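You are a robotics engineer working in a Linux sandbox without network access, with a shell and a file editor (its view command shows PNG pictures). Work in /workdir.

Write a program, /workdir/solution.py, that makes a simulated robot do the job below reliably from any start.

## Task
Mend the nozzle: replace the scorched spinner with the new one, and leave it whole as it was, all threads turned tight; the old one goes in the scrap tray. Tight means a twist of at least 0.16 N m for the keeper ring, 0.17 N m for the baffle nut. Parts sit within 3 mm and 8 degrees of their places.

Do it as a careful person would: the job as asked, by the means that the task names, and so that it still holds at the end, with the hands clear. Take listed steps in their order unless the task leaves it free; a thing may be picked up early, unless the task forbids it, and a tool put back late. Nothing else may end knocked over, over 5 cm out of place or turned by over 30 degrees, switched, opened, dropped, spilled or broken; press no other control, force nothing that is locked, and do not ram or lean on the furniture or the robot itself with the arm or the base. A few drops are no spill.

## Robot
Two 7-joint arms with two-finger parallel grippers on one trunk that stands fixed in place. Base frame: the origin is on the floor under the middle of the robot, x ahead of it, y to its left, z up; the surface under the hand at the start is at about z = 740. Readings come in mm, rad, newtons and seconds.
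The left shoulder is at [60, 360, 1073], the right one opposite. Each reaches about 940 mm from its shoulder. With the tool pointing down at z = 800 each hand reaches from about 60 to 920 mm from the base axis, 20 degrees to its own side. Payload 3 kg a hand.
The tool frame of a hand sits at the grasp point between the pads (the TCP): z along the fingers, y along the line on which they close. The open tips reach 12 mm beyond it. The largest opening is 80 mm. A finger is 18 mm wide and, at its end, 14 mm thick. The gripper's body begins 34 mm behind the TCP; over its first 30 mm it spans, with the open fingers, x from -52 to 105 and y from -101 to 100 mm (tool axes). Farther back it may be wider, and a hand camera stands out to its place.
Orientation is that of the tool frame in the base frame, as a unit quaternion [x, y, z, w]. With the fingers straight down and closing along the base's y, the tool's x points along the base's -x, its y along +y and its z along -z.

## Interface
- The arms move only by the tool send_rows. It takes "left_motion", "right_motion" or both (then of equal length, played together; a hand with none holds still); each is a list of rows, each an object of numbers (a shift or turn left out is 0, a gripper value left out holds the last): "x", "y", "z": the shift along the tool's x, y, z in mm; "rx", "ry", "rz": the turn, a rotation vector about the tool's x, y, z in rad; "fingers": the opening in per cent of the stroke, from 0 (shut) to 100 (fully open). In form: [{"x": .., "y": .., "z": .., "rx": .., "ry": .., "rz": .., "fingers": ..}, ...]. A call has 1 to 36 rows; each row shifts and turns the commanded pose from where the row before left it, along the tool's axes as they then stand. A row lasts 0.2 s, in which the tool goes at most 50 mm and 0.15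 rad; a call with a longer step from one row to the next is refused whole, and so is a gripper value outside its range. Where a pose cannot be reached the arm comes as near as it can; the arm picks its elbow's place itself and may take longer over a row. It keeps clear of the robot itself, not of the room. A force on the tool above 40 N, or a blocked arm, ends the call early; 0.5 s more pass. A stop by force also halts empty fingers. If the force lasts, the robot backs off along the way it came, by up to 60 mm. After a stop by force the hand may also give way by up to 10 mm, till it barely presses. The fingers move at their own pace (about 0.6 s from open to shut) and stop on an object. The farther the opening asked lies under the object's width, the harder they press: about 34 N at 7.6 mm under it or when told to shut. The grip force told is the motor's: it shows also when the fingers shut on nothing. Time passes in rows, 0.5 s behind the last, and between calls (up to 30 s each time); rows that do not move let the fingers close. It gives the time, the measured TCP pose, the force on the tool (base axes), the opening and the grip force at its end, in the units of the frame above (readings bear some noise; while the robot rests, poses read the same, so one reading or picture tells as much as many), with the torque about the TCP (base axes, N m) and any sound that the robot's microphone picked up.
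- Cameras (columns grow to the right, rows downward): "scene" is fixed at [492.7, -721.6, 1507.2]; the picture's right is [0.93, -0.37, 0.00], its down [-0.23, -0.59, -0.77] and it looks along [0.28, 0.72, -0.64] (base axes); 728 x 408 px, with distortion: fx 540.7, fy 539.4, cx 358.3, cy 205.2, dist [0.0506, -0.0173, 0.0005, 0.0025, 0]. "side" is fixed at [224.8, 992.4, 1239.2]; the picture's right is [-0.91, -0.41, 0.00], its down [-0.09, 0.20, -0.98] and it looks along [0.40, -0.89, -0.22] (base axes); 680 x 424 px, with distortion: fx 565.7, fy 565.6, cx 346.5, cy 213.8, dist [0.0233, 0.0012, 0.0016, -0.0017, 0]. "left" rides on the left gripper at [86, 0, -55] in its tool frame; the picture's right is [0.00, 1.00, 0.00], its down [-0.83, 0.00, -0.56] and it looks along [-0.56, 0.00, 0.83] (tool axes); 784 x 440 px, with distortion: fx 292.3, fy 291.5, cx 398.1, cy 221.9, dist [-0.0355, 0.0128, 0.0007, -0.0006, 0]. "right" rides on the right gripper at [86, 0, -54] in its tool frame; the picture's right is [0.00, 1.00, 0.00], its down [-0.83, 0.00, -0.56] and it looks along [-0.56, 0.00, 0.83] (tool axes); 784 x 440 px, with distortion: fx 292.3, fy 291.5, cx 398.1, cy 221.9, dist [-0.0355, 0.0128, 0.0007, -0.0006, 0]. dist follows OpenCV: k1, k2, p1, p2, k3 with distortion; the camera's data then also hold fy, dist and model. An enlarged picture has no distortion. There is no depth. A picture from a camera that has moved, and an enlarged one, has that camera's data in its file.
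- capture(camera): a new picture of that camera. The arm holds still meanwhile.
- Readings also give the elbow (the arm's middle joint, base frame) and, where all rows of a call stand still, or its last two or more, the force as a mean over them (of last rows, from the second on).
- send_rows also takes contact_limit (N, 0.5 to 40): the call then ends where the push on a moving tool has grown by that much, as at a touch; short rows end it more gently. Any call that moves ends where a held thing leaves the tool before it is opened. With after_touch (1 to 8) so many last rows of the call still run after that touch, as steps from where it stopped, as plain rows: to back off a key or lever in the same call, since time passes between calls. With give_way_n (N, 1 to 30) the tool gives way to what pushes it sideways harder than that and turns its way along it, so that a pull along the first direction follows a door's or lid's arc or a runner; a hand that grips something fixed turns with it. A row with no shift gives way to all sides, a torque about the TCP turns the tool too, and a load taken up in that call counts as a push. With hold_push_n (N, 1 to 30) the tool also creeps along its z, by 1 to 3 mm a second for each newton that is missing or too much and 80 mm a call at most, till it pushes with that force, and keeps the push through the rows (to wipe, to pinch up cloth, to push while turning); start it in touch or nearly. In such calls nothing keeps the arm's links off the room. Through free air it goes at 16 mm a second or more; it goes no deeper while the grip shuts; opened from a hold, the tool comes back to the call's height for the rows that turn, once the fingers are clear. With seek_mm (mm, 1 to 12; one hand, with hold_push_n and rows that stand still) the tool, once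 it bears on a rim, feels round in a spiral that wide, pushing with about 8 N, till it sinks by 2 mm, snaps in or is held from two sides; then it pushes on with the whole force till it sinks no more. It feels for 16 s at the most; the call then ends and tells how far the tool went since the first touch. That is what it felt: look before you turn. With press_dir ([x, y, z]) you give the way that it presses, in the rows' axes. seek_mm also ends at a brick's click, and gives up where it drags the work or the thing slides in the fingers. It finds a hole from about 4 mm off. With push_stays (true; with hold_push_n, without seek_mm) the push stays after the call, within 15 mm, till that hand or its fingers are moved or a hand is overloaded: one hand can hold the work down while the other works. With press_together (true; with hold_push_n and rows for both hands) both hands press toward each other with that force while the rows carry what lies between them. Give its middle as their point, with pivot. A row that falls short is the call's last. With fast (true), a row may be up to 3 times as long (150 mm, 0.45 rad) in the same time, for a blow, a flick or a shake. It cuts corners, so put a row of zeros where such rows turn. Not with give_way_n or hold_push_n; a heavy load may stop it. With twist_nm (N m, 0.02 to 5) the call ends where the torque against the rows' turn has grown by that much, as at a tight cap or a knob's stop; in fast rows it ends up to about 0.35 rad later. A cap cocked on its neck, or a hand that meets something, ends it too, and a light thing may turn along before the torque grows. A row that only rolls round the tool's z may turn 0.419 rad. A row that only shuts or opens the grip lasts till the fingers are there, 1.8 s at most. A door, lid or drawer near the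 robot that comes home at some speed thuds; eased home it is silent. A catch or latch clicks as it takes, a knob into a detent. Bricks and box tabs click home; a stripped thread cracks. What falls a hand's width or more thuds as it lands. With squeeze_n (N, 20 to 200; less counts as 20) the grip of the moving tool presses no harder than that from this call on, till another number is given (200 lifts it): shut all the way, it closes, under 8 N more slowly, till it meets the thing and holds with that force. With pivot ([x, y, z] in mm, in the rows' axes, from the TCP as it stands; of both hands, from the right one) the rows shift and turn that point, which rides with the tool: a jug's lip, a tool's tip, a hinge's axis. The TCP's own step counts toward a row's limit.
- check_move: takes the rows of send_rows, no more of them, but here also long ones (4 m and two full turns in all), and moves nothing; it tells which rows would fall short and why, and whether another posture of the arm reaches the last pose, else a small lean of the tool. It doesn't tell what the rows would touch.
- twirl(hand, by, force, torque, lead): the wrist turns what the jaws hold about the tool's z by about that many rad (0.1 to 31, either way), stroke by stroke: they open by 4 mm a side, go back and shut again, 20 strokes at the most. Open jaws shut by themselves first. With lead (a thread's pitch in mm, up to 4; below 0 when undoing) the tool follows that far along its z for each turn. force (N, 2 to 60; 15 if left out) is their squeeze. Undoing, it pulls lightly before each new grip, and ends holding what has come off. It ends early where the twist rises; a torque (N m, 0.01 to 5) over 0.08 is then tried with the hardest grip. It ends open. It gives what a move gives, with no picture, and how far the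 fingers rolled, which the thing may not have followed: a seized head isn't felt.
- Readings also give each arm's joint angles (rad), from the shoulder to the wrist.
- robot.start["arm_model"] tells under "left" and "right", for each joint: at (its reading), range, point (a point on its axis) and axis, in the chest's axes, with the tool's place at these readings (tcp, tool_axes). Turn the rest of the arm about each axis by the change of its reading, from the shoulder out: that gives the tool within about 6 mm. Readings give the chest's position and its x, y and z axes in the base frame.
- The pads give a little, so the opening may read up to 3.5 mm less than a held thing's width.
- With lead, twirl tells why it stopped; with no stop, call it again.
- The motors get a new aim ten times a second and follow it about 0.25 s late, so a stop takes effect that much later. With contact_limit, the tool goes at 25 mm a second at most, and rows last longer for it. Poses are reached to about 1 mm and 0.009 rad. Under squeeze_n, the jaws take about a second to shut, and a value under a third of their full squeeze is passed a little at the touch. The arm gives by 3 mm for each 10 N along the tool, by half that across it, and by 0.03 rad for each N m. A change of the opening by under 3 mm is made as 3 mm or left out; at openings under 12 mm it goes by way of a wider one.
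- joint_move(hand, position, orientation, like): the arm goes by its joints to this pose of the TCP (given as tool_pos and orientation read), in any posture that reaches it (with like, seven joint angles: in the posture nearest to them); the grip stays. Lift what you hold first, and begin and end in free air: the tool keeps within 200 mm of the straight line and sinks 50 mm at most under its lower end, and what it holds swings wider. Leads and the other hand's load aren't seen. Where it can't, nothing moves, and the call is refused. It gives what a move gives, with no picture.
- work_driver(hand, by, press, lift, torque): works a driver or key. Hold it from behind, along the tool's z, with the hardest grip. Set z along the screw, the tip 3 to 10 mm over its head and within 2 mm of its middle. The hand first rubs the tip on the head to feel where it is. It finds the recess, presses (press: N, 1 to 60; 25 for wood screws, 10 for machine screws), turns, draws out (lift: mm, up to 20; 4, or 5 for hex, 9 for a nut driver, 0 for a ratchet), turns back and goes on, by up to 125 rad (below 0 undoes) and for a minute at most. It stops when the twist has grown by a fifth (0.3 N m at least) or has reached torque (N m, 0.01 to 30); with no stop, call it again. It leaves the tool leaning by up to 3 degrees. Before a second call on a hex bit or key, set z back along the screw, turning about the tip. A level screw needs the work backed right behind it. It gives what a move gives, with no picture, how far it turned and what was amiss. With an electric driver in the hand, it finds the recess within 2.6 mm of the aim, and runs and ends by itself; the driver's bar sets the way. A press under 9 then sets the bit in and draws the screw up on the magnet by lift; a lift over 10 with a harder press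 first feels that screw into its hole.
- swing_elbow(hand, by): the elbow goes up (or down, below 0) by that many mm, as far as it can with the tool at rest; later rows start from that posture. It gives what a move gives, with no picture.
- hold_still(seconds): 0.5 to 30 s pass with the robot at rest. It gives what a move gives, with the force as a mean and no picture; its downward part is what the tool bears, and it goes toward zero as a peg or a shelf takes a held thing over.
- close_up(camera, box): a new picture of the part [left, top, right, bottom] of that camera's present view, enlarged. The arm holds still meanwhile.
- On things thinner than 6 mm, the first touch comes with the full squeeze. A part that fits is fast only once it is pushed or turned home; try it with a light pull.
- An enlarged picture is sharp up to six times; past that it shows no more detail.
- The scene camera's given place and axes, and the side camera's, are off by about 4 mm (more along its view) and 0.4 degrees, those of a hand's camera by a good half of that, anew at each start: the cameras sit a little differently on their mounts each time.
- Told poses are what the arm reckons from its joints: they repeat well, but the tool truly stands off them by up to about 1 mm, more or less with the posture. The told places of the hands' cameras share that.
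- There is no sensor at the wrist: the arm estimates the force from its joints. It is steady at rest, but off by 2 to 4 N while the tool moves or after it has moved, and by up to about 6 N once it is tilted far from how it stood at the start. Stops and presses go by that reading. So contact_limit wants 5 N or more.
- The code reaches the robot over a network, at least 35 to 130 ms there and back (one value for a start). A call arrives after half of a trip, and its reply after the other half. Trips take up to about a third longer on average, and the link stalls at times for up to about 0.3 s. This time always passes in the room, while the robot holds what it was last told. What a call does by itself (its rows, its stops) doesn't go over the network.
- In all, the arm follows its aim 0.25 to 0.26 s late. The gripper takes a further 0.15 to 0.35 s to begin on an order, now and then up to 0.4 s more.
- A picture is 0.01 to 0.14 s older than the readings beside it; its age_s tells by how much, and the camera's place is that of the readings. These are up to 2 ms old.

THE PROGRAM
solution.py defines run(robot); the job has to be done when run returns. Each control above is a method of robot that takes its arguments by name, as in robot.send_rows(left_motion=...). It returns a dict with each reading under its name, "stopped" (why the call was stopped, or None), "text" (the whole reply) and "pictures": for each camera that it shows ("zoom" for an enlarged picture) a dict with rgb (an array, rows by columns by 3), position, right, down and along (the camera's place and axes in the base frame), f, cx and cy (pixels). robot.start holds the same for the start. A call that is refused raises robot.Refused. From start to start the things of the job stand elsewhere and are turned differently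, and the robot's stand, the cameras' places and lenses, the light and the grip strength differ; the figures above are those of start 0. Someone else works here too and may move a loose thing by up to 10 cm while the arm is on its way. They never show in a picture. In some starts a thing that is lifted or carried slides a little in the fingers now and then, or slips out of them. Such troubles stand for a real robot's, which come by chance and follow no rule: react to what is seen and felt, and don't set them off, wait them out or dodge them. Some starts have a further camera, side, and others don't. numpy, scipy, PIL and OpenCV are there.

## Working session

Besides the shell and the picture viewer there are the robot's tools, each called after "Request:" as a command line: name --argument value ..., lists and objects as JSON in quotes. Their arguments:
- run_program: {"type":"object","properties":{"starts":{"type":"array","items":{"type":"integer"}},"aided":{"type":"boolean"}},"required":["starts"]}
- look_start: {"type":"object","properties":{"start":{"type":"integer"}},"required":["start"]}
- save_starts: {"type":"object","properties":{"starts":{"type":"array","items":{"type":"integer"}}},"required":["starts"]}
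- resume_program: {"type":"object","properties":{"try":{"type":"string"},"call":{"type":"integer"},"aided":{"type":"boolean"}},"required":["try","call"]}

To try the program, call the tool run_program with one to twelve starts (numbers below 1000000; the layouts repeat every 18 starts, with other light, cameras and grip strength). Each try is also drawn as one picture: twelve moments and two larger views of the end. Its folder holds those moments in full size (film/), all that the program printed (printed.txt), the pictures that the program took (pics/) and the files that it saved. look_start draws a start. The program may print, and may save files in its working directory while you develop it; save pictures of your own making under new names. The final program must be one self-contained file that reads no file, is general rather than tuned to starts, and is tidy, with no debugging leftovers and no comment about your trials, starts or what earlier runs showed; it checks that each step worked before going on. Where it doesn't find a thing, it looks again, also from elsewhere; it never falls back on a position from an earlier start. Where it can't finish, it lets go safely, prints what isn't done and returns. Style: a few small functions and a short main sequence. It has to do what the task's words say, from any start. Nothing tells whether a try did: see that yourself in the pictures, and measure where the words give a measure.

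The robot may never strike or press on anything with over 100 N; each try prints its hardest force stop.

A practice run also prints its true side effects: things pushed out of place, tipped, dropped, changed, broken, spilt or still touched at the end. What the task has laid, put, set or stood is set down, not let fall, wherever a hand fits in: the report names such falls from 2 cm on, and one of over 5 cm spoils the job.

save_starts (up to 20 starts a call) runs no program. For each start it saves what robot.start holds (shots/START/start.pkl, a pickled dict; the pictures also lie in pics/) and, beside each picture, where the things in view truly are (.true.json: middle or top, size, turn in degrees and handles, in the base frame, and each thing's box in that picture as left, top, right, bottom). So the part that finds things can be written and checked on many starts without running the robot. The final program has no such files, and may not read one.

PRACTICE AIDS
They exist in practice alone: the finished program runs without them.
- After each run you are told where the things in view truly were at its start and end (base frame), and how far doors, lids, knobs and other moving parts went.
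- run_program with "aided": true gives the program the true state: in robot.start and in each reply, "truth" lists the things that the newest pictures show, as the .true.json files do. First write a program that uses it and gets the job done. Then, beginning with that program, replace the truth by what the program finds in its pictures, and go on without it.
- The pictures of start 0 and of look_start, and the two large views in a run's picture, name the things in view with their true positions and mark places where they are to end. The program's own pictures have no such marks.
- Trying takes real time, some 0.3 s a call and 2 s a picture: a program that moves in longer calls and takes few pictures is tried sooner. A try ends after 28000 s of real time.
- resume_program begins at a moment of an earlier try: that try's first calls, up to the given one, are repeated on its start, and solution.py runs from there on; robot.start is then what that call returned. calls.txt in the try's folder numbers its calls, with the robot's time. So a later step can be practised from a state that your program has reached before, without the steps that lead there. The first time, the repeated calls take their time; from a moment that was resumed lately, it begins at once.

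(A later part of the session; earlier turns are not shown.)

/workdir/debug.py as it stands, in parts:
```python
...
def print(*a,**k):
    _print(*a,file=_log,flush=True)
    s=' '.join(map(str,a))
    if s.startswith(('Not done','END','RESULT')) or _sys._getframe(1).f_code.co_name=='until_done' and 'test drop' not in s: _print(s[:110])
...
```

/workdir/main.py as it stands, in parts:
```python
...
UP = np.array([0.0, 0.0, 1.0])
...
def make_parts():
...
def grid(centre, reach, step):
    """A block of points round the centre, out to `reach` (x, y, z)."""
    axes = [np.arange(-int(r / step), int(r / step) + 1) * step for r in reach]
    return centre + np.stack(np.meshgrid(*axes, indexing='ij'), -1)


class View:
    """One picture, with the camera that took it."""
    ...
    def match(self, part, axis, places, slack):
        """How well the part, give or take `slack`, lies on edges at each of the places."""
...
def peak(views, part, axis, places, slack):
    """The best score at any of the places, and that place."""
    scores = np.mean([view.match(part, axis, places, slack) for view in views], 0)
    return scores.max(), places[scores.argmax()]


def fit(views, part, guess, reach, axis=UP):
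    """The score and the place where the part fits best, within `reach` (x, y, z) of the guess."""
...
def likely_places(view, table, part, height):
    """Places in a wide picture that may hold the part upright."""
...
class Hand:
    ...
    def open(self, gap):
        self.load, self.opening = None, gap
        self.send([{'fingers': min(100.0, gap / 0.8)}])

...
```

View /workdir/runs/065_start622/pics/003_right.png

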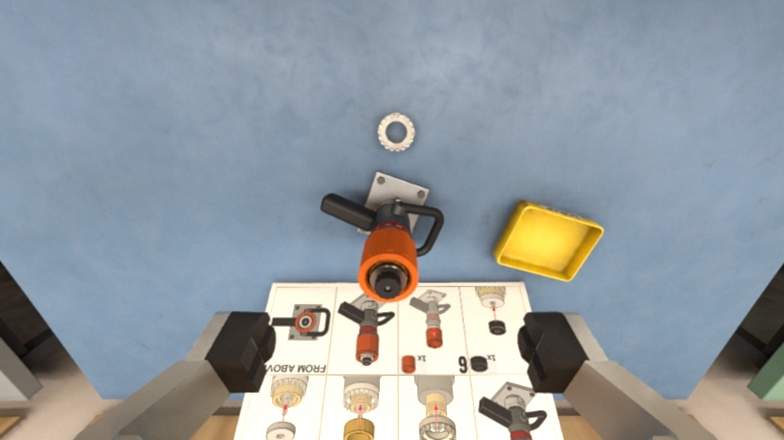

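View /workdir/runs/065_start622/film.png

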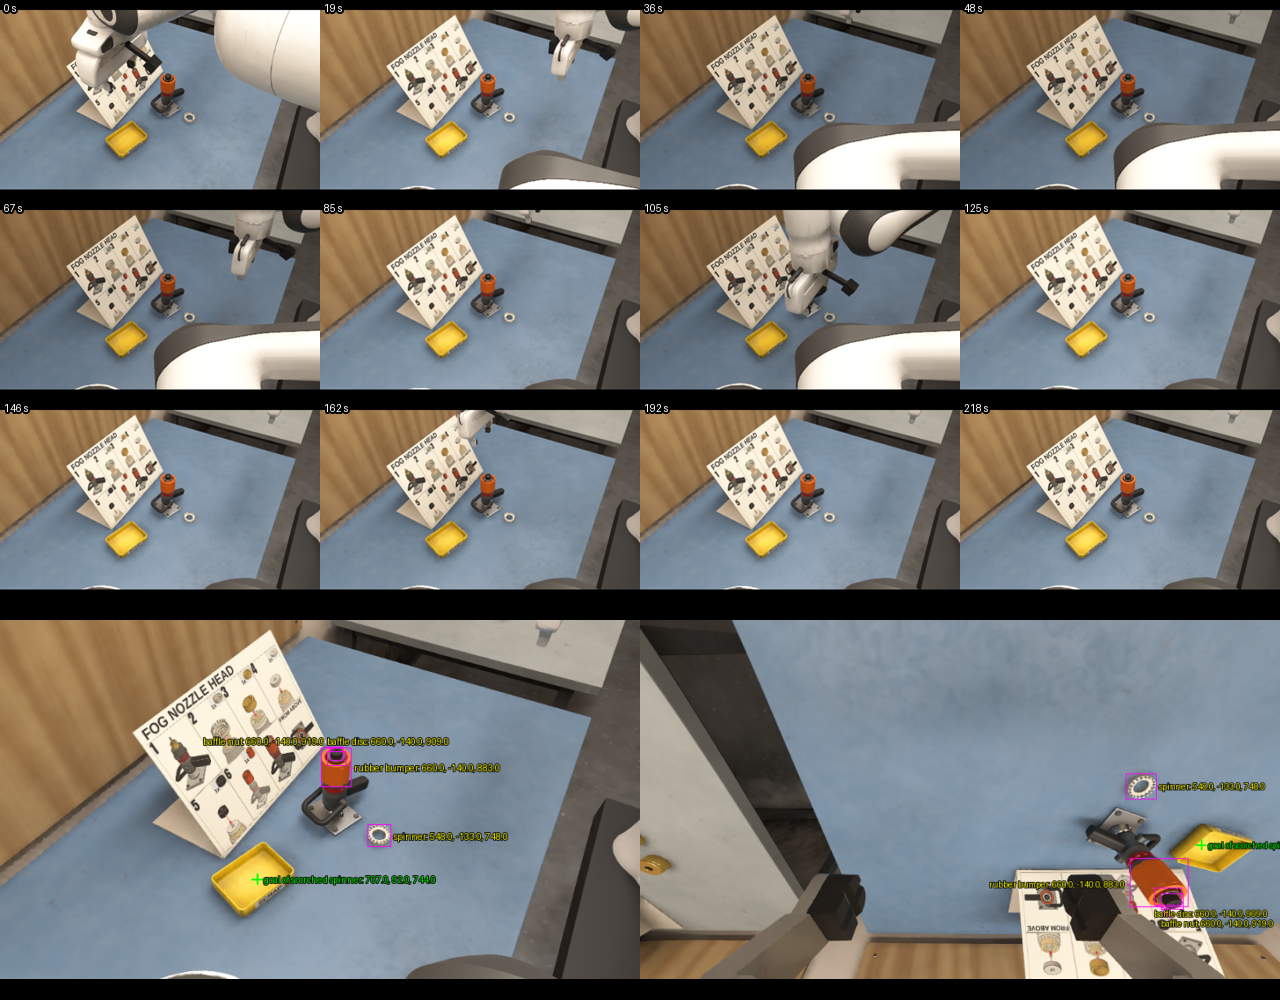

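```bash
cd /workdir && cat ext.py && cat ov.py && cat debug.py && head -40 runs/065_start622/calls.txt | cut -c1-200
```

```text
import json,glob,sys,numpy as np,cv2
from PIL import Image
from main import *
out=[]
for run in sys.argv[1:]:
    fs=[f for f in sorted(glob.glob(run+'/pics/*_right.png'))]
    pts=grid(np.array([650,-100,740.]),(600,1000,0),4.0)[:,:,0]
    n=0; acc=np.zeros(pts.shape); cnt=np.zeros(pts.shape[:2])
    for f in fs:
        cam=json.load(open(f[:-4]+'.json'))
        cam={k:(np.array(v) if isinstance(v,list) else v) for k,v in cam.items()}
        if cam['position'][2]<1100: continue
        cam['rgb']=np.asarray(Image.open(f).convert('RGB')); v=View(cam,0)
        c=np.exp(v.colours(pts))-15; ok=c[...,0]>-5
        acc[ok]=np.maximum(acc[ok],c[ok]); n+=1
        if n>=6: break
    im=np.uint8(np.clip(acc,0,255))[::-1,::-1].copy()
    for y in range(-1000,901,200):
        col=int((900-y)/4); cv2.line(im,(col,0),(col,im.shape[0]),(255,255,0),1); cv2.putText(im,str(y),(col+2,10),0,.33,(255,0,0))
    for x in range(200,1201,200):
        row=int((1250-x)/4); cv2.line(im,(0,row),(im.shape[1],row),(255,255,0),1); cv2.putText(im,str(x),(2,row-2),0,.33,(255,0,0))
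    out.append(im)
Image.fromarray(np.vstack([np.hstack(out[i:i+3]) for i in range(0,len(out),3)])).save('ov.png')
import glob,pickle,numpy as np,sys
from PIL import Image, ImageDraw
from main import *
P={p.name:p for p in make_parts()}
def view(d):
    cam,eye=d['views'][-1]; return View(cam,eye-np.asarray(cam['position']))
def tile(v,part,pl,ax,label,S=380):
    c=v.project(pl+part.middle(ax)); R=int((part.width*.85)*v.camera['f']/np.linalg.norm(pl-v.eye)); c=c.astype(int)
    im=Image.fromarray(v.camera['rgb']).crop((c[0]-R,c[1]-R,c[0]+R,c[1]+R)).resize((S,S),Image.LANCZOS); d=ImageDraw.Draw(im)
    for pts in part.edges(pl[None],ax,v.eye):
        for u in (v.project(pts)[0]-c+R+.5)*S/2/R: d.ellipse((*(u-1.3),*(u+1.3)),fill=(255,0,0) if part.name!='rubber bumper' else (0,255,0))
    d.text((3,3),label,fill=(255,255,0)); return im
def sheet(tiles,out,cols=4):
    S=tiles[0].width; M=Image.new('RGB',(S*cols,S*((len(tiles)+cols-1)//cols)))
    for i,t in enumerate(tiles): M.paste(t,((i%cols)*S,(i//cols)*S))
    M.save(out)
def cases(pat,name,lo,hi):
    for f in sorted(glob.glob(pat)):
        d=pickle.load(open(f,'rb')); t=d['truth']
        if d['name']==name and t and lo<=t['tilt']<=hi and d['who'] in('inspect','search') and level(np.array(t['centre']),d['guess'])<20 and t['centre'][2]<800: yield f,d
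if __name__=='__main__':
    part=P['new spinner']; T=[]
    for f,d in cases('runs/053_*/fit*.pkl','new spinner',80,100):
        v=view(d); part.axis=UP
        s,pl,ax=best_pose(v,part,d['guess'],(14,14,0),False,True)
        e=pl[:2]-d['truth']['centre'][:2]
        print(f[9:],d['who'],'%.2f'%s,ax.round(2),e.round(1),d['truth']['yaw'])
        T.append(tile(v,part,pl,ax,'%s %s %.2f'%(f[9:],d['who'],s)))
    sheet(T[::max(1,len(T)//12)][:12],'ov.png')


# ======================= development logging only =======================
import pickle as _pk, sys as _sys, time as _time
np.set_printoptions(suppress=True, precision=2, linewidth=200)
_log=open('log.txt','w'); _print=print
def print(*a,**k):
    _print(*a,file=_log,flush=True)
    s=' '.join(map(str,a))
    if s.startswith(('Not done','END','RESULT')) or _sys._getframe(1).f_code.co_name=='until_done' and 'test drop' not in s: _print(s[:110])
class _Spy:
    def __init__(s, r): s._r=r; s.start=r.start; s.Refused=r.Refused; s.truth={}; s.n=0; s.t=0; s.last=r.start
    def __getattr__(s, name):
        def call(**k):
            rep=getattr(s._r,name)(**k); s.n+=1
            T=rep.get('truth'); T=T.get('things') if isinstance(T,dict) else T
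            if T is not None and name in('capture','close_up'): s.truth={t['name']:t for t in T}
            if name=='check_move':
                if 'short' in rep['text']: print('      check:',rep['text'][:130])
                return rep
            s.t=rep.get('time',s.t); s.last=rep
            if name in('capture','close_up'): return rep
            h=k.get('hand') or ('left' if 'left_motion' in k else 'right')
            R=Rotation.from_quat(rep[h+'_orientation']).as_matrix()
            x=' / '.join(l for l in rep['text'].split('\n') if not l.startswith(('left_','right_','chest','time','right joints','left joints')))
            x=x.replace("the force on the tool changed by as much as was asked; the commanded pose now lies on the row's line, as far along as the tool got",'touch')
            o={a:(len(b) if 'motion' in a else b) for a,b in k.items() if a!='hand'}
            print('    #%d %.0fs %s'%(s.n,s.t,name[:5]),*['%s=%s'%(a[:5],b) for a,b in o.items()],rep[h+'_tool_pos'],'yaw %.2f lean %.2f'%(np.arctan2(-R[0,1],R[1,1]),np.arcsin(R[2,0])),'F',rep[h+'_ft_force'],'gap',rep[h+'_finger_gap'],('>> '+x) if x else '')
            return rep
        return call
_fit=fit; _N=[0]; _ctx=[None,None]
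def fit(views,part,guess,reach,axis=UP):
    score,place=_fit(views,part,guess,reach,axis); who=_sys._getframe(1).f_code.co_name
    if True:
        k=1
        while who in('<listcomp>','best_pose','fit_tilted'): k+=1; who=_sys._getframe(k).f_code.co_name
    name=part.name; t=_spy.truth.get({'new spinner':'spinner'}.get(name,name))
    new=not _ctx[0] is views[-1]; _ctx[0]=views[-1]; _N[0]+=new
    tr=None if t is None else np.array(t['centre'])-part.middle(axis)
    if new: print('  FIT%d'%_N[0],who,name,place,'score %.2f'%score,'d_guess',place-guess,'' if t is None else 'err %s tilt %s yaw %s'%(place-tr,t['tilt'],t['yaw']))
    elif score>0.4: print('      alt',axis,place,'score %.2f'%score,'' if t is None else 'err %s'%(place-tr))
    if SAVE and new: _pk.dump(dict(views=[(v.camera,v.eye) for v in views],guess=guess,reach=reach,place=place,score=score,name=name,who=who,truth=t),open('fit%03d.pkl'%_N[0],'wb'))
    return score,place
def _trace(f):
    def g(bench,*a,**k):
        print('%s%s'%('' if f.__name__ in('take_off','scrap','put_on','find_nozzle','take_stock') else ' ',f.__name__),*[x.name for x in a if isinstance(x,Part)],'#%d'%_spy.n)
        r=f(bench,*a,**k)
        if f.__name__=='find_nozzle': print(' NOZZLE',bench.foot,'handle',np.degrees(bench.handle),'shift',bench.right.camera_shift,'tray',bench.tray)
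        if f.__name__=='choose': print('  plan',r)
        return r
    g.__name__=f.__name__; return g
for _n in 'take_stock take_off scrap put_on find_nozzle search look_round grasp lift park insert tighten press_home empty_hands recover choose'.split(): globals()[_n]=_trace(globals()[_n])
_is=is_scorched
def is_scorched(view,table,part,place,axis):
    ring=replace(part, top=((22, 7, ALL),), under=((22, 12, ALL),)); c=np.median(tint(view,table,next(ring.edges(place[None], axis, view.eye)))[0], 0); print('  COLOUR',part.name,c,'brown %.2f'%(c[0]-c[2]-c[1]))
    return _is(view,table,part,place,axis)
_run=run; SAVE=True
def run(robot):
    global _spy
    _spy=_Spy(robot); t0=_time.time(); _run(_spy); print('END sim %.0f s, real %.0f s, cpu %.0f'%(_spy.t,_time.time()-t0,_time.process_time()))
1 2.8 s send_rows
2 4.5 s send_rows
3 4.6 s capture
4 5.2 s close_up
5 5.4 s close_up
6 5.7 s close_up
7 7.7 s send_rows
8 7.7 s capture
9 8.3 s close_up
10 8.6 s close_up
11 8.8 s close_up
12 11.9 s send_rows
13 12.0 s capture
14 12.6 s close_up
15 12.8 s close_up
16 13.0 s close_up
17 15.2 s send_rows
18 15.2 s capture
19 15.8 s close_up
20 16.0 s close_up
21 16.2 s close_up
22 18.6 s send_rows
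23 18.6 s capture
24 19.2 s close_up
25 19.5 s close_up
26 19.8 s close_up
27 22.3 s send_rows
28 23.5 s joint_move
29 25.3 s joint_move
30 27.9 s send_rows
31 27.9 s capture
32 28.6 s close_up
33 28.9 s close_up
34 30.8 s send_rows
35 30.9 s capture
36 31.6 s close_up
37 31.8 s close_up
38 32.0 s close_up
39 35.2 s send_rows
40 35.2 s capture
```

```bash
cd /workdir && cat > nz.py <<'EOF'
import json,glob,sys,numpy as np,cv2,os
from PIL import Image
from main import *
np.set_printoptions(suppress=True,precision=1)
def load(f):
    cam=json.load(open(f[:-4]+'.json'))
    cam={k:(np.array(v) if isinstance(v,list) else v) for k,v in cam.items()}
    cam['rgb']=np.asarray(Image.open(f).convert('RGB')); return View(cam,0)
if __name__=='__main__':
    b=make_parts()[0]
    run=sys.argv[1]; true=np.array([*map(float,sys.argv[2:4]),856.])
    fs=sorted(f for f in glob.glob(run+'/pics/*.png') if not os.path.basename(f).startswith('000'))[:int(sys.argv[4])]
    G=[]
    for f in fs:
        v=load(f)
        if 'right' in f:
            G=list(likely_places(v,740,b,856)); print(f,'true',*peak([v],b,UP,grid(true,(8,8,0),2).reshape(-1,3),2.0),[(g,round(float(v.match(b,UP,g[None],2.0)[0]),2)) for g in G])
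        elif G:
            g=G.pop(0); s,p=fit([v],b,g,(14,14,4)); s2,p2=fit([v],b,true,(14,14,12)); print('    zoom %.2f'%s,p,' near truth %.2f'%s2,p2)
EOF
python nz.py runs/065_start622 660 -140 40; python nz.py runs/064_start604 660 -140 12
```

```text
runs/065_start622/pics/003_right.png true 0.6701927265880003 [ 660. -140.  856.] [(array([ 660., -140.,  856.]), 0.67), (array([624.,   6., 856.]), 0.4), (array([ 720., -226.,  856.]), 0.3)]
    zoom 0.51 [ 657.2 -139.   860. ]  near truth 0.82 [ 653.1 -139.4  865.7]
    zoom 0.27 [622.4   5.4 858.4]  near truth 0.00 [ 646. -154.  844.]
    zoom 0.22 [ 721.8 -224.   855.1]  near truth 0.35 [ 655.2 -139.8  862.9]
runs/065_start622/pics/009_right.png true 0.51751596 [ 660. -146.  856.] [(array([ 660., -146.,  856.]), 0.52), (array([592., -48., 856.]), 0.37), (array([606.,  88., 856.]), 0.33)]
    zoom 0.46 [ 656.8 -143.4  860. ]  near truth 0.70 [ 652.5 -138.   865.3]
    zoom 0.31 [595.8 -47.8 852.1]  near truth 0.22 [ 653.8 -139.9  863.3]
    zoom 0.24 [604.   83.6 853. ]  near truth 0.00 [ 646. -154.  844.]
runs/065_start622/pics/015_right.png true 0.53095096 [ 658. -132.  856.] [(array([ 658., -132.,  856.]), 0.53), (array([630., -88., 856.]), 0.32), (array([902.,  66., 856.]), 0.31)]
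    zoom 0.43 [ 657.4 -134.8  860. ]  near truth 0.73 [ 653.3 -141.   866.2]
    zoom 0.26 [630.5 -87.7 856.2]  near truth 0.55 [ 653.8 -139.9  865.1]
    zoom 0.20 [902.1  67.  855.6]  near truth 0.00 [ 646. -154.  844.]
runs/065_start622/pics/020_right.png true 0.6746030818395332 [ 654. -140.  856.] [(array([ 654., -140.,  856.]), 0.67), (array([ 916., -184.,  856.]), 0.45), (array([918.,  42., 856.]), 0.34)]
    zoom 0.55 [ 655.3 -138.4  859.9]  near truth 0.94 [ 654.  -139.2  865.9]
    zoom 0.32 [ 916.8 -184.6  859.5]  near truth 0.00 [ 646. -154.  844.]
    zoom 0.20 [921.6  52.8 852. ]  near truth 0.00 [ 646. -154.  844.]
runs/065_start622/pics/026_right.png true 0.50174046 [ 664. -140.  856.] [(array([ 664., -140.,  856.]), 0.5), (array([ 554., -122.,  856.]), 0.33), (array([ 572., -178.,  856.]), 0.31)]
    zoom 0.46 [ 659.4 -139.2  860. ]  near truth 0.67 [ 651.8 -139.6  865.8]
    zoom 0.24 [ 559.1 -123.   853.2]  near truth 0.13 [ 650.5 -139.6  867.5]
    zoom 0.21 [ 579.  -183.4  856.4]  near truth 0.13 [ 651.3 -139.8  866.7]
runs/065_start622/pics/035_right.png true 0.6823219368292281 [ 660. -140.  856.] [(array([ 660., -140.,  856.]), 0.68), (array([624.,  10., 856.]), 0.4)]
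    zoom 0.51 [ 656.9 -139.2  860. ]  near truth 0.82 [ 652.8 -139.6  865.8]
    zoom 0.27 [622.9   9.7 856.9]  near truth 0.00 [ 646. -154.  844.]
runs/065_start622/pics/040_right.png true 0.5332038 [ 660. -146.  856.] [(array([ 660., -146.,  856.]), 0.53), (array([592., -48., 856.]), 0.39), (array([606.,  88., 856.]), 0.35)]
    zoom 0.46 [ 656.5 -143.   860. ]  near truth 0.71 [ 652.6 -138.2  865.2]
    zoom 0.31 [596. -49. 852.]  near truth 0.23 [ 653.6 -139.7  863.8]
    zoom 0.23 [604.9  89.  853.5]  near truth 0.00 [ 646. -154.  844.]
runs/065_start622/pics/045_right.png true 0.53454405 [ 658. -132.  856.] [(array([ 658., -132.,  856.]), 0.53), (array([630., -88., 856.]), 0.34), (array([ 738., -300.,  856.]), 0.31)]
    zoom 0.44 [ 656.9 -135.7  860. ]  near truth 0.71 [ 653.2 -141.   866.1]
    zoom 0.26 [635.8 -89.7 858.9]  near truth 0.55 [ 653.5 -140.2  865.4]
    zoom 0.20 [ 744.3 -297.3  852.3]  near truth 0.00 [ 646. -154.  844.]
runs/065_start622/pics/051_right.png true 0.6673397326823122 [ 654. -140.  856.] [(array([ 654., -140.,  856.]), 0.67), (array([ 918., -184.,  856.]), 0.46), (array([670.,   4., 856.]), 0.34)]
    zoom 0.55 [ 655.1 -138.8  860. ]  near truth 0.95 [ 653.8 -139.6  865.9]
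    zoom 0.31 [ 915.9 -184.6  859.6]  near truth 0.00 [ 646. -154.  844.]
    zoom 0.25 [671.1   8.7 853.6]  near truth 0.00 [ 646. -154.  844.]
runs/065_start622/pics/057_right.png true 0.50605154 [ 666. -142.  856.] [(array([ 666., -142.,  856.]), 0.51), (array([ 554., -122.,  856.]), 0.33), (array([ 572., -178.,  856.]), 0.31)]
    zoom 0.45 [ 659.6 -139.4  860. ]  near truth 0.69 [ 651.8 -139.8  866.1]
    zoom 0.24 [ 560.3 -122.6  852.3]  near truth 0.13 [ 652.5 -139.6  865.6]
    zoom 0.21 [ 577.5 -185.   856.8]  near truth 0.13 [ 652.4 -139.6  865.6]
runs/065_start622/pics/066_right.png true 0.6649075382435675 [ 660. -140.  856.] [(array([ 660., -140.,  856.]), 0.66), (array([624.,   4., 856.]), 0.39)]
runs/064_start604/pics/004_right.png true 0.6700409829491055 [ 656. -140.  856.] [(array([ 656., -140.,  856.]), 0.67), (array([618.,   4., 856.]), 0.34)]
    zoom 0.82 [ 658.4 -139.8  852.1]  near truth 0.84 [ 659.1 -140.   851.1]
    zoom 0.27 [619.2   4.4 859.7]  near truth 0.00 [ 646. -154.  844.]
runs/064_start604/pics/008_right.png true 0.6174713507751077 [ 658. -140.  856.] [(array([ 656., -140.,  856.]), 0.59), (array([632., -42., 856.]), 0.34)]
    zoom 0.71 [ 659.9 -139.8  852. ]  near truth 0.80 [ 660.5 -139.8  850.9]
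runs/064_start604/pics/011_right.png true 0.47958840500709077 [ 658. -142.  856.] [(array([ 658., -142.,  856.]), 0.48)]
    zoom 0.59 [ 659.9 -139.8  852. ]  near truth 0.73 [ 660.6 -139.8  851. ]
runs/064_start604/pics/019_right.png true 0.6253792331318553 [ 658. -140.  856.] [(array([ 658., -140.,  856.]), 0.63), (array([682., -90., 856.]), 0.32)]
runs/064_start604/pics/028_right.png true 0.6346368785842406 [ 658. -140.  856.] [(array([ 658., -140.,  856.]), 0.63), (array([636., -42., 856.]), 0.33)]
runs/064_start604/pics/036_right.png true 0.6785449895368975 [ 656. -140.  856.] [(array([ 656., -140.,  856.]), 0.68), (array([618.,   4., 856.]), 0.34)]
runs/064_start604/pics/039_right.png true 0.5611831 [ 656. -134.  856.] [(array([ 656., -134.,  856.]), 0.56), (array([594., -46., 856.]), 0.36)]
runs/064_start604/pics/041_right.png true 0.5501309 [ 654. -148.  856.] [(array([ 654., -148.,  856.]), 0.55), (array([ 906., -278.,  856.]), 0.39), (array([ 632., -102.,  856.]), 0.33)]
```

```bash
cd /workdir && grep -h -o "" /dev/null; for f in runs/*/log.txt; do s=$(echo $f | sed 's/.*start\([0-9]*\).*/\1/'); grep -h "NOZZLE" $f | head -1 | sed "s/^/$s /" ; done | sed 's/tray.*//' | sort -n -u | cut -c1-130 | head -150; ls shots | head -50; cat start0/pics/000_right.json
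```

```text
0  NOZZLE [ 760.  -189.7  740.1] handle 248.0 shift [-0.  -0.7 -0.1] 
1  NOZZLE [660.1 -40.3 739.7] handle 248.0 shift [ 0.5  1.1 -0.9] 
2  NOZZLE [ 659.9 -139.5  740.2] handle 248.0 shift [ 0.3 -1.3 -2.8] 
3  NOZZLE [ 760.1 -140.1  740.8] handle 248.0 shift [-4.1  -0.45  2.75] 
4  NOZZLE [ 660.3 -139.9  740.4] handle 248.0 shift [-1.1  -0.9  -0.95] 
5  NOZZLE [ 709.9 -139.9  740. ] handle 248.0 shift [-0.75  0.75 -0.25] 
6  NOZZLE [760.  -90.1 740.2] handle 250.00000000000003 shift [ 3.5  0.9 -1.8] 
7  NOZZLE [760.3 -89.8 740.3] handle 248.0 shift [-2.75 -0.2   0.9 ] 
8  NOZZLE [659.4  10.4 739.8] handle 248.0 shift [-1.   -0.75  0.95] 
9  NOZZLE [ 659.8 -189.8  740.2] handle 250.00000000000003 shift [-0.1   2.95 -0.05] 
10  NOZZLE [ 660.3 -140.4  740. ] handle 246.00000000000003 shift [-1.25 -2.4   0.55] 
11  NOZZLE [760.8 -89.9 741.5] handle 248.0 shift [ 0.95  0.05 -5.  ] 
12  NOZZLE [659.9 -39.8 739.9] handle 250.00000000000003 shift [ 0.3  1.  -2.7] 
13  NOZZLE [660.1 -90.1 740.4] handle 248.0 shift [-0.55 -1.65  1.75] 
14  NOZZLE [709.8 -88.9 740.2] handle 252.0 shift [ 5.5  -0.15 -3.3 ] 
15  NOZZLE [ 660.2 -189.4  740.3] handle 248.0 shift [ 0.4  -2.55  2.7 ] 
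16  NOZZLE [710.1 -90.9 740. ] handle 248.0 shift [-2.15 -1.15  0.05] 
17  NOZZLE [760.1 -40.  740.2] handle 248.0 shift [ 0.65 -0.4  -2.15] 
112  NOZZLE [ 659.9 -139.2  740.8] handle 250.00000000000003 shift [-1.2   1.45 -2.75] 
113  NOZZLE [ 710.  -140.2  740.4] handle 248.0 shift [-1.35 -1.4   1.8 ] 
114  NOZZLE [760.2 -90.4 740.1] handle 250.00000000000003 shift [ 1.35  0.8  -4.55] 
115  NOZZLE [760.1 -90.  740.3] handle 252.0 shift [ 4.2   2.3  -3.05] 
116  NOZZLE [660.6   9.8 740.4] handle 250.00000000000003 shift [ 1.15 -0.2  -0.  ] 
117  NOZZLE [ 660.1 -190.5  739.8] handle 248.0 shift [ 0.05 -1.3  -0.05] 
118  NOZZLE [ 659.6 -138.8  740.4] handle 248.0 shift [-0.3  -0.35 -0.45] 
119  NOZZLE [759.9 -89.6 739.7] handle 248.0 shift [ 2.3  -2.   -0.45] 
120  NOZZLE [660.  -40.2 740.2] handle 250.00000000000003 shift [-2.85  2.2   4.1 ] 
121  NOZZLE [660.1 -89.9 740.5] handle 248.0 shift [ 0.7  -1.25  0.7 ] 
122  NOZZLE [709.9 -89.5 739.8] handle 248.0 shift [-0.   -0.75 -0.1 ] 
123  NOZZLE [ 660.4 -189.4  741.1] handle 250.00000000000003 shift [ 5.4 -2.  -5.4] 
124  NOZZLE [710.  -90.8 739.7] handle 250.00000000000003 shift [-2.    1.1   2.45] 
125  NOZZLE [760.  -39.9 740.3] handle 248.0 shift [-2.45  0.1  -3.1 ] 
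126  NOZZLE [ 760.1 -190.1  740.7] handle 250.00000000000003 shift [ 0.35  1.5  -1.9 ] 
127  NOZZLE [660.  -40.1 740.4] handle 248.0 shift [-0.9   0.9   1.45] 
128  NOZZLE [ 660.2 -139.8  740.3] handle 248.0 shift [-3.15 -2.6  -2.1 ] 
129  NOZZLE [ 759.8 -139.8  739.7] handle 248.0 shift [-2.9 -1.4  0.4] 
130  NOZZLE [ 660.1 -140.3  740.1] handle 248.0 shift [-1.55 -0.9  -3.2 ] 
131  NOZZLE [ 710.  -140.   740.3] handle 250.00000000000003 shift [-0.4  1.3 -2.2] 
132  NOZZLE [760.  -89.9 740. ] handle 250.00000000000003 shift [ 0.15  0.6  -2.3 ] 
133  NOZZLE [760.  -90.  740.1] handle 250.00000000000003 shift [-2.35  0.6   2.25] 
134  NOZZLE [659.8  10.  740.9] handle 250.00000000000003 shift [-1.7   1.05 -0.15] 
135  NOZZLE [ 660.1 -189.6  740.7] handle 250.00000000000003 shift [ 1.5   0.7  -1.55] 
136  NOZZLE [ 659.9 -139.3  740.3] handle 246.00000000000003 shift [-1.7  -3.05 -0.85] 
137  NOZZLE [759.8 -89.4 740.2] handle 250.00000000000003 shift [-1.35  0.5   0.7 ] 
138  NOZZLE [660.2 -38.7 740.7] handle 250.00000000000003 shift [ 2.9  0.3 -3.2] 
139  NOZZLE [660.1 -90.  740. ] handle 248.0 shift [-1.75 -0.35  0.2 ] 
140  NOZZLE [709.6 -89.2 740.2] handle 248.0 shift [-2.6  -1.05  2.05] 
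141  NOZZLE [ 660.2 -189.7  740.6] handle 248.0 shift [-1.8  -0.9   0.25] 
142  NOZZLE [709.9 -89.6 740.8] handle 250.00000000000003 shift [-1.2  1.6 -0.7] 
143  NOZZLE [760.  -39.8 740.4] handle 250.00000000000003 shift [-2.75  1.75  3.75] 
144  NOZZLE [ 760.5 -191.4  740.7] handle 248.0 shift [-2.6  -0.65  1.4 ] 
145  NOZZLE [659.8 -40.  740.4] handle 248.0 shift [-1.2   0.55 -0.25] 
146  NOZZLE [ 660.3 -140.1  740.4] handle 250.00000000000003 shift [ 1.4   0.7  -1.25] 
220  NOZZLE [ 660.9 -139.9  741. ] handle 250.00000000000003 shift [ 2.35  0.5  -1.5 ] 
238  NOZZLE [ 660.  -140.   740.6] handle 252.0 shift [-0.9   3.25  0.8 ] 
240  NOZZLE [760.2 -89.9 740.5] handle 250.00000000000003 shift [ 1.8  -0.9   0.65] 
256  NOZZLE [ 660.2 -139.3  740.5] handle 248.0 shift [ 0.   -0.3   0.15] 
258  NOZZLE [759.8 -89.2 740.9] handle 250.00000000000003 shift [ 1.   0.8 -2.7] 
303  NOZZLE [ 660.2 -189.8  740.8] handle 248.0 shift [-3.2  -2.3   4.85] 
305  NOZZLE [760.1 -40.  740.7] handle 250.00000000000003 shift [-1.9   2.85  1.55] 
306  NOZZLE [ 760.1 -189.6  740.2] handle 250.00000000000003 shift [1.55 1.   0.15] 
422  NOZZLE [659.8  10.2 740.4] handle 250.00000000000003 shift [0.3  0.85 0.8 ] 
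500  NOZZLE [710.3 -89.3 740.4] handle 250.00000000000003 shift [ 3.4   0.1  -2.15] 
501  NOZZLE [ 660.  -190.5  740.1] handle 248.0 shift [ 0.1  -1.1  -4.15] 
502  NOZZLE [710.2 -90.2 740.6] handle 248.0 shift [-1.95 -0.3   1.2 ] 
503  NOZZLE [760.  -39.9 739.7] handle 248.0 shift [-3.8 -0.2 -0.6] 
504  NOZZLE [ 759.9 -189.8  740.4] handle 250.00000000000003 shift [ 0.75  2.75 -2.05] 
505  NOZZLE [660.3 -40.4 740.3] handle 248.0 shift [-1.35  1.75  3.8 ] 
506  NOZZLE [ 660.3 -141.   739.7] handle 252.0 shift [ 7.   -0.55 -3.25] 
507  NOZZLE [ 760.1 -139.5  740. ] handle 248.0 shift [-0.9  1.5  1.8] 
508  NOZZLE [ 660.2 -139.6  740.8] handle 250.00000000000003 shift [ 4.65 -0.1  -7.75] 
509  NOZZLE [ 710.  -139.6  740.1] handle 250.00000000000003 shift [-0.45  0.85 -0.5 ] 
510  NOZZLE [760.1 -89.6 740.2] handle 248.0 shift [ 1.35 -1.95 -3.15] 
511  NOZZLE [760.1 -89.8 740.3] handle 250.00000000000003 shift [ 1.7 -0.8 -2.5] 
512  NOZZLE [660.2  10.4 740.5] handle 250.00000000000003 shift [ 2.7  -1.   -5.15] 
513  NOZZLE [ 659.7 -190.2  739.5] handle 248.0 shift [-1.25  1.8  -0.8 ] 
514  NOZZLE [ 660.1 -139.7  740.3] handle 248.0 shift [-0.65  0.2  -0.75] 
515  NOZZLE [760.2 -90.2 740.2] handle 250.00000000000003 shift [1.45 0.35 0.05] 
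516  NOZZLE [660.  -39.7 740.2] handle 250.00000000000003 shift [ 0.9   0.85 -4.3 ] 
517  NOZZLE [660.1 -89.8 740.5] handle 248.0 shift [-2.  -1.8  1.4] 
518  NOZZLE [709.8 -89.1 740. ] handle 246.00000000000003 shift [-0.15 -1.85  0.35] 
519  NOZZLE [ 660.3 -189.5  740.5] handle 248.0 shift [-2.2  -0.1   2.45] 
520  NOZZLE [709.4 -89.  739. ] handle 252.0 shift [-3.3  4.5  2.8] 
521  NOZZLE [759.2 -39.5 740.5] handle 252.0 shift [0.55 0.75 0.2 ] 
522  NOZZLE [ 760.7 -189.9  741.2] handle 250.00000000000003 shift [-1.6   0.35  0.15] 
523  NOZZLE [660.4 -39.1 741.2] handle 252.0 shift [-3.25  2.95 -1.25] 
524  NOZZLE [ 659.7 -140.8  739.4] handle 250.00000000000003 shift [-2.5  1.7  3.7] 
525  NOZZLE [ 760.  -139.8  740.2] handle 248.0 shift [-4.95  0.85  2.1 ] 
526  NOZZLE [ 660.2 -140.   740.6] handle 248.0 shift [-0.55  0.   -0.5 ] 
527  NOZZLE [ 710.  -139.8  740.3] handle 248.0 shift [-1.55 -0.05  0.  ] 
528  NOZZLE [759.9 -89.  739.9] handle 248.0 shift [ 1.25 -1.75 -2.95] 
529  NOZZLE [759.8 -89.9 740.1] handle 248.0 shift [-1.8   0.95  3.55] 
530  NOZZLE [659.9  10.2 740.1] handle 250.00000000000003 shift [-1.15  2.2   2.5 ] 
0
1
10
11
12
13
14
15
16
17
2
3
4
5
6
7
8
9
{"position": [417.8, -304.4, 1249.8], "right": [-0.0, 1.0, 0.0008], "down": [0.8266, -0.0004, 0.5627], "along": [0.5627, 0.0006, -0.8266], "f": 292.3, "cx": 398.1, "cy": 221.9, "fy": 291.5, "dist": [-0.0355, 0.0128, 0.0007, -0.0006, 0], "model": "radial", "age_s": 0.126}
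```

```bash
cd /workdir && for s in 506 508 520; do f=$(ls runs/*start$s/log.txt | head -1); echo $f; sed -n '1,/NOZZLE/p' $f | cut -c1-220; done
```

```text
runs/053_start506/log.txt
find_nozzle #0
 search rubber bumper #0
    #1 2s send_ left_=9 [399.8, 470.0, 1089.6] yaw -0.00 lean -0.00 F [-0.9, -0.4, -0.6] gap 80.0 
    #2 4s send_ right=5 [559.6, -129.3, 1079.8] yaw 0.00 lean 0.15 F [-0.3, 0.0, 1.2] gap 80.0 
  FIT1 search rubber bumper [ 665.9  -140.6   853.25] score 0.85 d_guess [ 1.9  -0.6  -2.75] err [ 5.9  -0.6  -2.75] tilt 0 yaw -20.0
    #5 7s send_ right=4 [666.1, -140.8, 982.3] yaw 0.00 lean 0.01 F [0.0, 0.3, 1.1] gap 80.0 
    #8 9s send_ right=8 conta=10 [666.1, -141.1, 944.0] yaw 0.00 lean -0.00 F [-1.0, 1.0, 0.9] gap 80.0 
  FIT2 see_nozzle rubber bumper [ 667.3  -140.45  852.45] score 0.79 d_guess [ 1.4   0.15 -0.8 ] err [ 7.3  -0.45 -3.55] tilt 0 yaw -20.0
    #11 11s send_ right=1 [666.2, -141.1, 944.0] yaw -0.00 lean -0.01 F [-1.0, 0.3, 0.1] gap 0.0 
    #12 13s send_ right=16 conta=6 [666.6, -141.0, 936.7] yaw -0.00 lean -0.00 F [-0.4, -0.3, 1.2] gap 0.0 >> stopped in row 9 (right hand): touch
    #13 16s send_ right=12 [667.5, -139.8, 984.8] yaw 1.58 lean -0.00 F [-0.5, -0.2, -0.3] gap 0.0 
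    #14 18s send_ right=1 [667.5, -139.8, 984.8] yaw 1.58 lean 0.00 F [-0.3, -0.2, -0.2] gap 45.2 
    #16 21s send_ right=12 conta=10 [667.7, -139.7, 927.2] yaw 1.58 lean 0.00 F [-0.1, -0.1, 0.5] gap 45.2 
    #17 22s send_ right=1 squee=200 [660.3, -139.7, 926.6] yaw 1.58 lean -0.00 F [-23.3, -2.8, 5.3] gap 23.6 
    #18 24s send_ right=1 [660.2, -139.7, 926.5] yaw 1.58 lean -0.00 F [0.4, 0.3, 0.1] gap 44.6 
    #19 25s send_ right=1 [667.1, -139.9, 952.1] yaw 1.58 lean -0.00 F [-0.5, 0.2, -0.2] gap 44.6 
    #20 28s send_ right=12 [660.0, -140.5, 984.9] yaw -0.01 lean 0.00 F [0.0, 0.1, -0.3] gap 44.6 
    #21 29s send_ right=1 [660.0, -140.4, 984.7] yaw -0.00 lean 0.00 F [0.0, -0.2, -0.1] gap 44.6 
    #23 32s send_ right=12 conta=10 [660.5, -140.5, 926.7] yaw -0.00 lean 0.00 F [0.5, 1.1, 1.2] gap 44.6 
    #24 33s send_ right=1 squee=200 [660.2, -141.0, 926.9] yaw -0.00 lean 0.00 F [0.6, -1.2, 0.6] gap 23.6 
    #25 34s send_ right=1 [660.7, -139.9, 926.9] yaw -0.00 lean 0.00 F [0.6, 0.6, 0.1] gap 44.6 
    #26 35s send_ right=1 [660.9, -140.3, 951.2] yaw -0.00 lean 0.00 F [-0.8, -0.5, -1.7] gap 44.6 
 NOZZLE [ 660.3 -141.   739.7] handle 252.0 shift [ 7.   -0.55 -3.25] tray (array([793.99, 100.66, 744.  ]), np.float64(1.995628477705758))
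runs/053_start508/log.txt
find_nozzle #0
 search rubber bumper #0
    #1 2s send_ left_=9 [399.2, 469.3, 1090.3] yaw -0.00 lean -0.00 F [1.3, -0.3, -0.3] gap 80.1 
    #2 5s send_ right=6 [560.2, -130.4, 1079.9] yaw 0.00 lean 0.15 F [-1.2, -0.3, 0.2] gap 80.1 
  FIT1 search rubber bumper [ 661.75 -140.    852.  ] score 0.71 d_guess [ 1.75  0.   -4.  ] err [ 1.75  0.   -4.  ] tilt 0 yaw -20.0
  FIT2 search rubber bumper [631.85  19.   859.9 ] score 0.23 d_guess [1.85 3.   3.9 ] err [-28.15 159.     3.9 ] tilt 0 yaw -20.0
    #6 8s send_ right=6 [520.5, 89.2, 1080.0] yaw -0.00 lean 0.15 F [-1.1, -1.2, 1.0] gap 80.1 
  FIT3 search rubber bumper [ 661.7  -137.45  852.  ] score 0.67 d_guess [ 3.7  -3.45 -4.  ] err [ 1.7   2.55 -4.  ] tilt 0 yaw -20.0
  FIT4 search rubber bumper [599.15 -46.85 852.  ] score 0.29 d_guess [ 5.15 -2.85 -4.  ] err [-60.85  93.15  -4.  ] tilt 0 yaw -20.0
    #10 13s send_ right=12 [599.8, -377.9, 1079.5] yaw -0.00 lean 0.15 F [-0.5, -0.3, -0.8] gap 80.1 
  FIT5 search rubber bumper [ 661.6  -144.55  852.  ] score 0.58 d_guess [ 1.6   3.45 -4.  ] err [ 1.6  -4.55 -4.  ] tilt 0 yaw -20.0
  FIT6 search rubber bumper [ 876.3  -278.85  859.85] score 0.20 d_guess [-11.7   -2.85   3.85] err [ 216.3  -138.85    3.85] tilt 0 yaw -20.0
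    #14 17s send_ right=7 [700.2, -151.5, 1079.6] yaw -0.00 lean 0.16 F [-0.5, -0.5, 1.1] gap 80.1 
  FIT7 search rubber bumper [ 663.45 -140.25  852.  ] score 0.78 d_guess [ 1.45 -0.25 -4.  ] err [ 3.45 -0.25 -4.  ] tilt 0 yaw -20.0
  FIT8 search rubber bumper [ 898.65 -249.25  855.35] score 0.26 d_guess [ 0.65  0.75 -0.65] err [ 238.65 -109.25   -0.65] tilt 0 yaw -20.0
  FIT9 search rubber bumper [ 916.8 -162.2  852.4] score 0.20 d_guess [ 2.8  1.8 -3.6] err [256.8 -22.2  -3.6] tilt 0 yaw -20.0
    #19 21s send_ right=3 [663.6, -139.4, 980.1] yaw -0.00 lean 0.01 F [0.3, 0.3, -0.1] gap 80.1 
    #22 23s send_ right=8 conta=10 [663.3, -139.9, 942.7] yaw -0.00 lean -0.01 F [-0.1, -1.1, 1.2] gap 80.1 
  FIT10 see_nozzle rubber bumper [ 664.85 -139.5   849.05] score 0.73 d_guess [ 1.4   0.75 -2.95] err [ 4.85  0.5  -6.95] tilt 0 yaw -20.0
    #25 25s send_ right=1 [663.3, -139.9, 942.9] yaw -0.00 lean -0.01 F [-0.1, -1.1, 1.1] gap 0.0 
    #26 27s send_ right=17 conta=6 [663.7, -140.9, 937.8] yaw -0.00 lean -0.01 F [0.6, -0.9, -0.7] gap 0.0 >> stopped in row 8 (right hand): touch
    #27 30s send_ right=12 [664.5, -139.3, 985.7] yaw 1.57 lean -0.01 F [2.3, -1.8, -2.6] gap 0.0 
    #28 32s send_ right=1 [664.5, -139.3, 985.7] yaw 1.57 lean -0.01 F [2.2, -0.8, -2.0] gap 45.5 
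    #30 35s send_ right=12 conta=10 [665.3, -138.4, 929.0] yaw 1.57 lean -0.01 F [1.4, 1.4, -0.8] gap 45.5 
    #31 37s send_ right=1 squee=200 [660.2, -138.4, 928.2] yaw 1.57 lean -0.00 F [-13.4, -2.7, 2.0] gap 23.7 
    #32 38s send_ right=1 [660.2, -138.4, 928.2] yaw 1.57 lean -0.00 F [0.4, 0.5, -2.0] gap 44.7 
    #33 39s send_ right=1 [664.5, -138.9, 954.2] yaw 1.57 lean -0.01 F [0.4, -0.1, -0.4] gap 44.7 
    #34 42s send_ right=12 [660.2, -139.3, 985.3] yaw 0.00 lean -0.01 F [0.7, 1.8, -0.9] gap 44.7 
    #35 43s send_ right=1 [660.4, -139.3, 985.2] yaw 0.00 lean -0.01 F [0.8, 1.3, -0.5] gap 44.7 
    #37 46s send_ right=12 conta=10 [660.7, -139.4, 928.6] yaw 0.00 lean -0.01 F [1.0, -0.4, -1.6] gap 44.7 
    #38 47s send_ right=1 squee=200 [660.7, -139.6, 928.7] yaw 0.00 lean -0.01 F [0.9, -0.9, -1.4] gap 23.7 
    #39 48s send_ right=1 [660.7, -138.6, 928.8] yaw 0.00 lean -0.01 F [1.4, -0.6, -1.7] gap 44.7 
    #40 49s send_ right=1 [660.2, -138.9, 953.1] yaw 0.00 lean -0.01 F [0.9, 1.1, -0.6] gap 44.7 
 NOZZLE [ 660.2 -139.6  740.8] handle 250.00000000000003 shift [ 4.65 -0.1  -7.75] tray (array([724.43, 109.21, 744.  ]), np.float64(1.3439974004640591))
runs/057_start520/log.txt
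find_nozzle #0
 search rubber bumper #0
    #1 2s send_ left_=8 [400.1, 470.1, 1090.2] yaw -0.01 lean -0.00 F [1.7, -0.1, -0.2] gap 79.9 
    #2 4s send_ right=5 [560.1, -129.6, 1080.4] yaw -0.00 lean 0.15 F [-1.3, -0.1, 0.3] gap 79.9 
  FIT1 search rubber bumper [706.4  -95.15 859.6 ] score 0.72 d_guess [-3.6   0.85  3.6 ] err [-3.6  -5.15  3.6 ] tilt 0 yaw -20.0
  FIT2 search rubber bumper [619.25  -8.75 859.75] score 0.24 d_guess [-0.75 -2.75  3.75] err [-90.75  81.25   3.75] tilt 0 yaw -20.0
    #6 7s send_ right=6 [519.8, 89.5, 1080.6] yaw 0.00 lean 0.15 F [-1.9, -0.9, -1.3] gap 79.9 
  FIT3 search rubber bumper [603.35  84.   856.65] score 0.25 d_guess [-0.65  0.    0.65] err [-106.65  174.      0.65] tilt 0 yaw -20.0
  FIT4 search rubber bumper [627.15 -18.6  856.  ] score 0.28 d_guess [ 1.15 -0.6   0.  ] err [-82.85  71.4    0.  ] tilt 0 yaw -20.0
    #10 12s send_ right=12 [601.0, -380.5, 1079.3] yaw 0.00 lean 0.15 F [-1.2, -0.4, 1.2] gap 79.9 
  FIT5 search rubber bumper [707.7  -95.85 857.45] score 0.62 d_guess [-0.3   0.15  1.45] err [-2.3  -5.85  1.45] tilt 0 yaw -20.0
  FIT6 search rubber bumper [ 639.05 -102.9   854.3 ] score 0.26 d_guess [ 3.05  7.1  -1.7 ] err [-70.95 -12.9   -1.7 ] tilt 0 yaw -20.0
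    #14 15s send_ right=7 [700.2, -149.3, 1079.9] yaw 0.00 lean 0.15 F [-2.2, -1.8, 0.5] gap 79.9 
  FIT7 search rubber bumper [707.1  -94.75 858.8 ] score 0.91 d_guess [-0.9   1.25  2.8 ] err [-2.9  -4.75  2.8 ] tilt 0 yaw -20.0
  FIT8 search rubber bumper [678.15 -12.4  852.1 ] score 0.23 d_guess [-5.85 -0.4  -3.9 ] err [-31.85  77.6   -3.9 ] tilt 0 yaw -20.0
  FIT9 search rubber bumper [936.85  14.25 855.15] score 0.14 d_guess [ 6.85  4.25 -0.85] err [226.85 104.25  -0.85] tilt 0 yaw -20.0
    #19 18s send_ right=3 [707.0, -94.5, 988.3] yaw -0.00 lean 0.00 F [-2.0, -0.2, 0.4] gap 79.9 
    #22 21s send_ right=8 conta=10 [707.2, -94.7, 949.8] yaw -0.00 lean 0.00 F [-2.5, -0.7, 0.4] gap 79.9 
  FIT10 see_nozzle rubber bumper [706.1 -93.5 857.8] score 0.71 d_guess [-1.    1.25 -1.  ] err [-3.9 -3.5  1.8] tilt 0 yaw -20.0
    #25 23s send_ right=1 [707.3, -94.7, 949.7] yaw -0.00 lean 0.00 F [-1.0, 0.2, 1.1] gap 0.0 
    #26 26s send_ right=16 conta=6 [706.7, -93.9, 936.0] yaw -0.00 lean 0.00 F [-1.2, -2.5, 2.1] gap 0.0 >> stopped in row 13 (right hand): touch
    #27 29s send_ right=12 [705.7, -92.6, 984.4] yaw 1.57 lean 0.00 F [-3.2, -1.5, 0.7] gap 0.0 
    #28 30s send_ right=1 [705.3, -93.1, 984.3] yaw 1.57 lean 0.00 F [-3.0, -1.5, -0.1] gap 45.1 
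    #30 34s send_ right=12 conta=10 [705.3, -93.3, 926.7] yaw 1.57 lean 0.00 F [-1.2, -0.1, 1.9] gap 45.1 
    #31 35s send_ right=1 squee=200 [709.4, -94.0, 926.5] yaw 1.57 lean -0.00 F [9.7, 4.1, -0.6] gap 23.5 
    #32 37s send_ right=1 [709.4, -94.0, 926.5] yaw 1.57 lean -0.00 F [-2.7, 1.9, -0.5] gap 44.6 
    #33 38s send_ right=1 [705.4, -93.1, 950.9] yaw 1.57 lean -0.00 F [-2.8, -0.9, -0.7] gap 44.6 
    #34 41s send_ right=12 [709.3, -93.1, 983.9] yaw -0.00 lean 0.01 F [0.3, -1.6, 1.6] gap 44.6 
    #35 42s send_ right=1 [709.4, -93.2, 983.8] yaw 0.00 lean 0.01 F [0.4, -1.6, 1.1] gap 44.6 
    #37 45s send_ right=12 conta=10 [709.0, -93.2, 927.4] yaw -0.00 lean 0.01 F [-3.1, 0.1, 0.2] gap 44.6 
    #38 46s send_ right=1 squee=200 [708.7, -89.0, 927.6] yaw -0.00 lean 0.01 F [-0.5, 6.9, 1.0] gap 23.5 
    #39 48s send_ right=1 [708.6, -88.9, 927.6] yaw -0.00 lean 0.01 F [-3.5, -1.3, 1.1] gap 44.6 
    #40 48s send_ right=1 [709.4, -93.8, 952.8] yaw -0.00 lean 0.01 F [-1.1, -0.8, -0.1] gap 44.6 
 NOZZLE [709.4 -89.  739. ] handle 252.0 shift [-3.3  4.5  2.8] tray (array([717.97,  78.15, 744.  ]), np.float64(1.7928782289134721))
```

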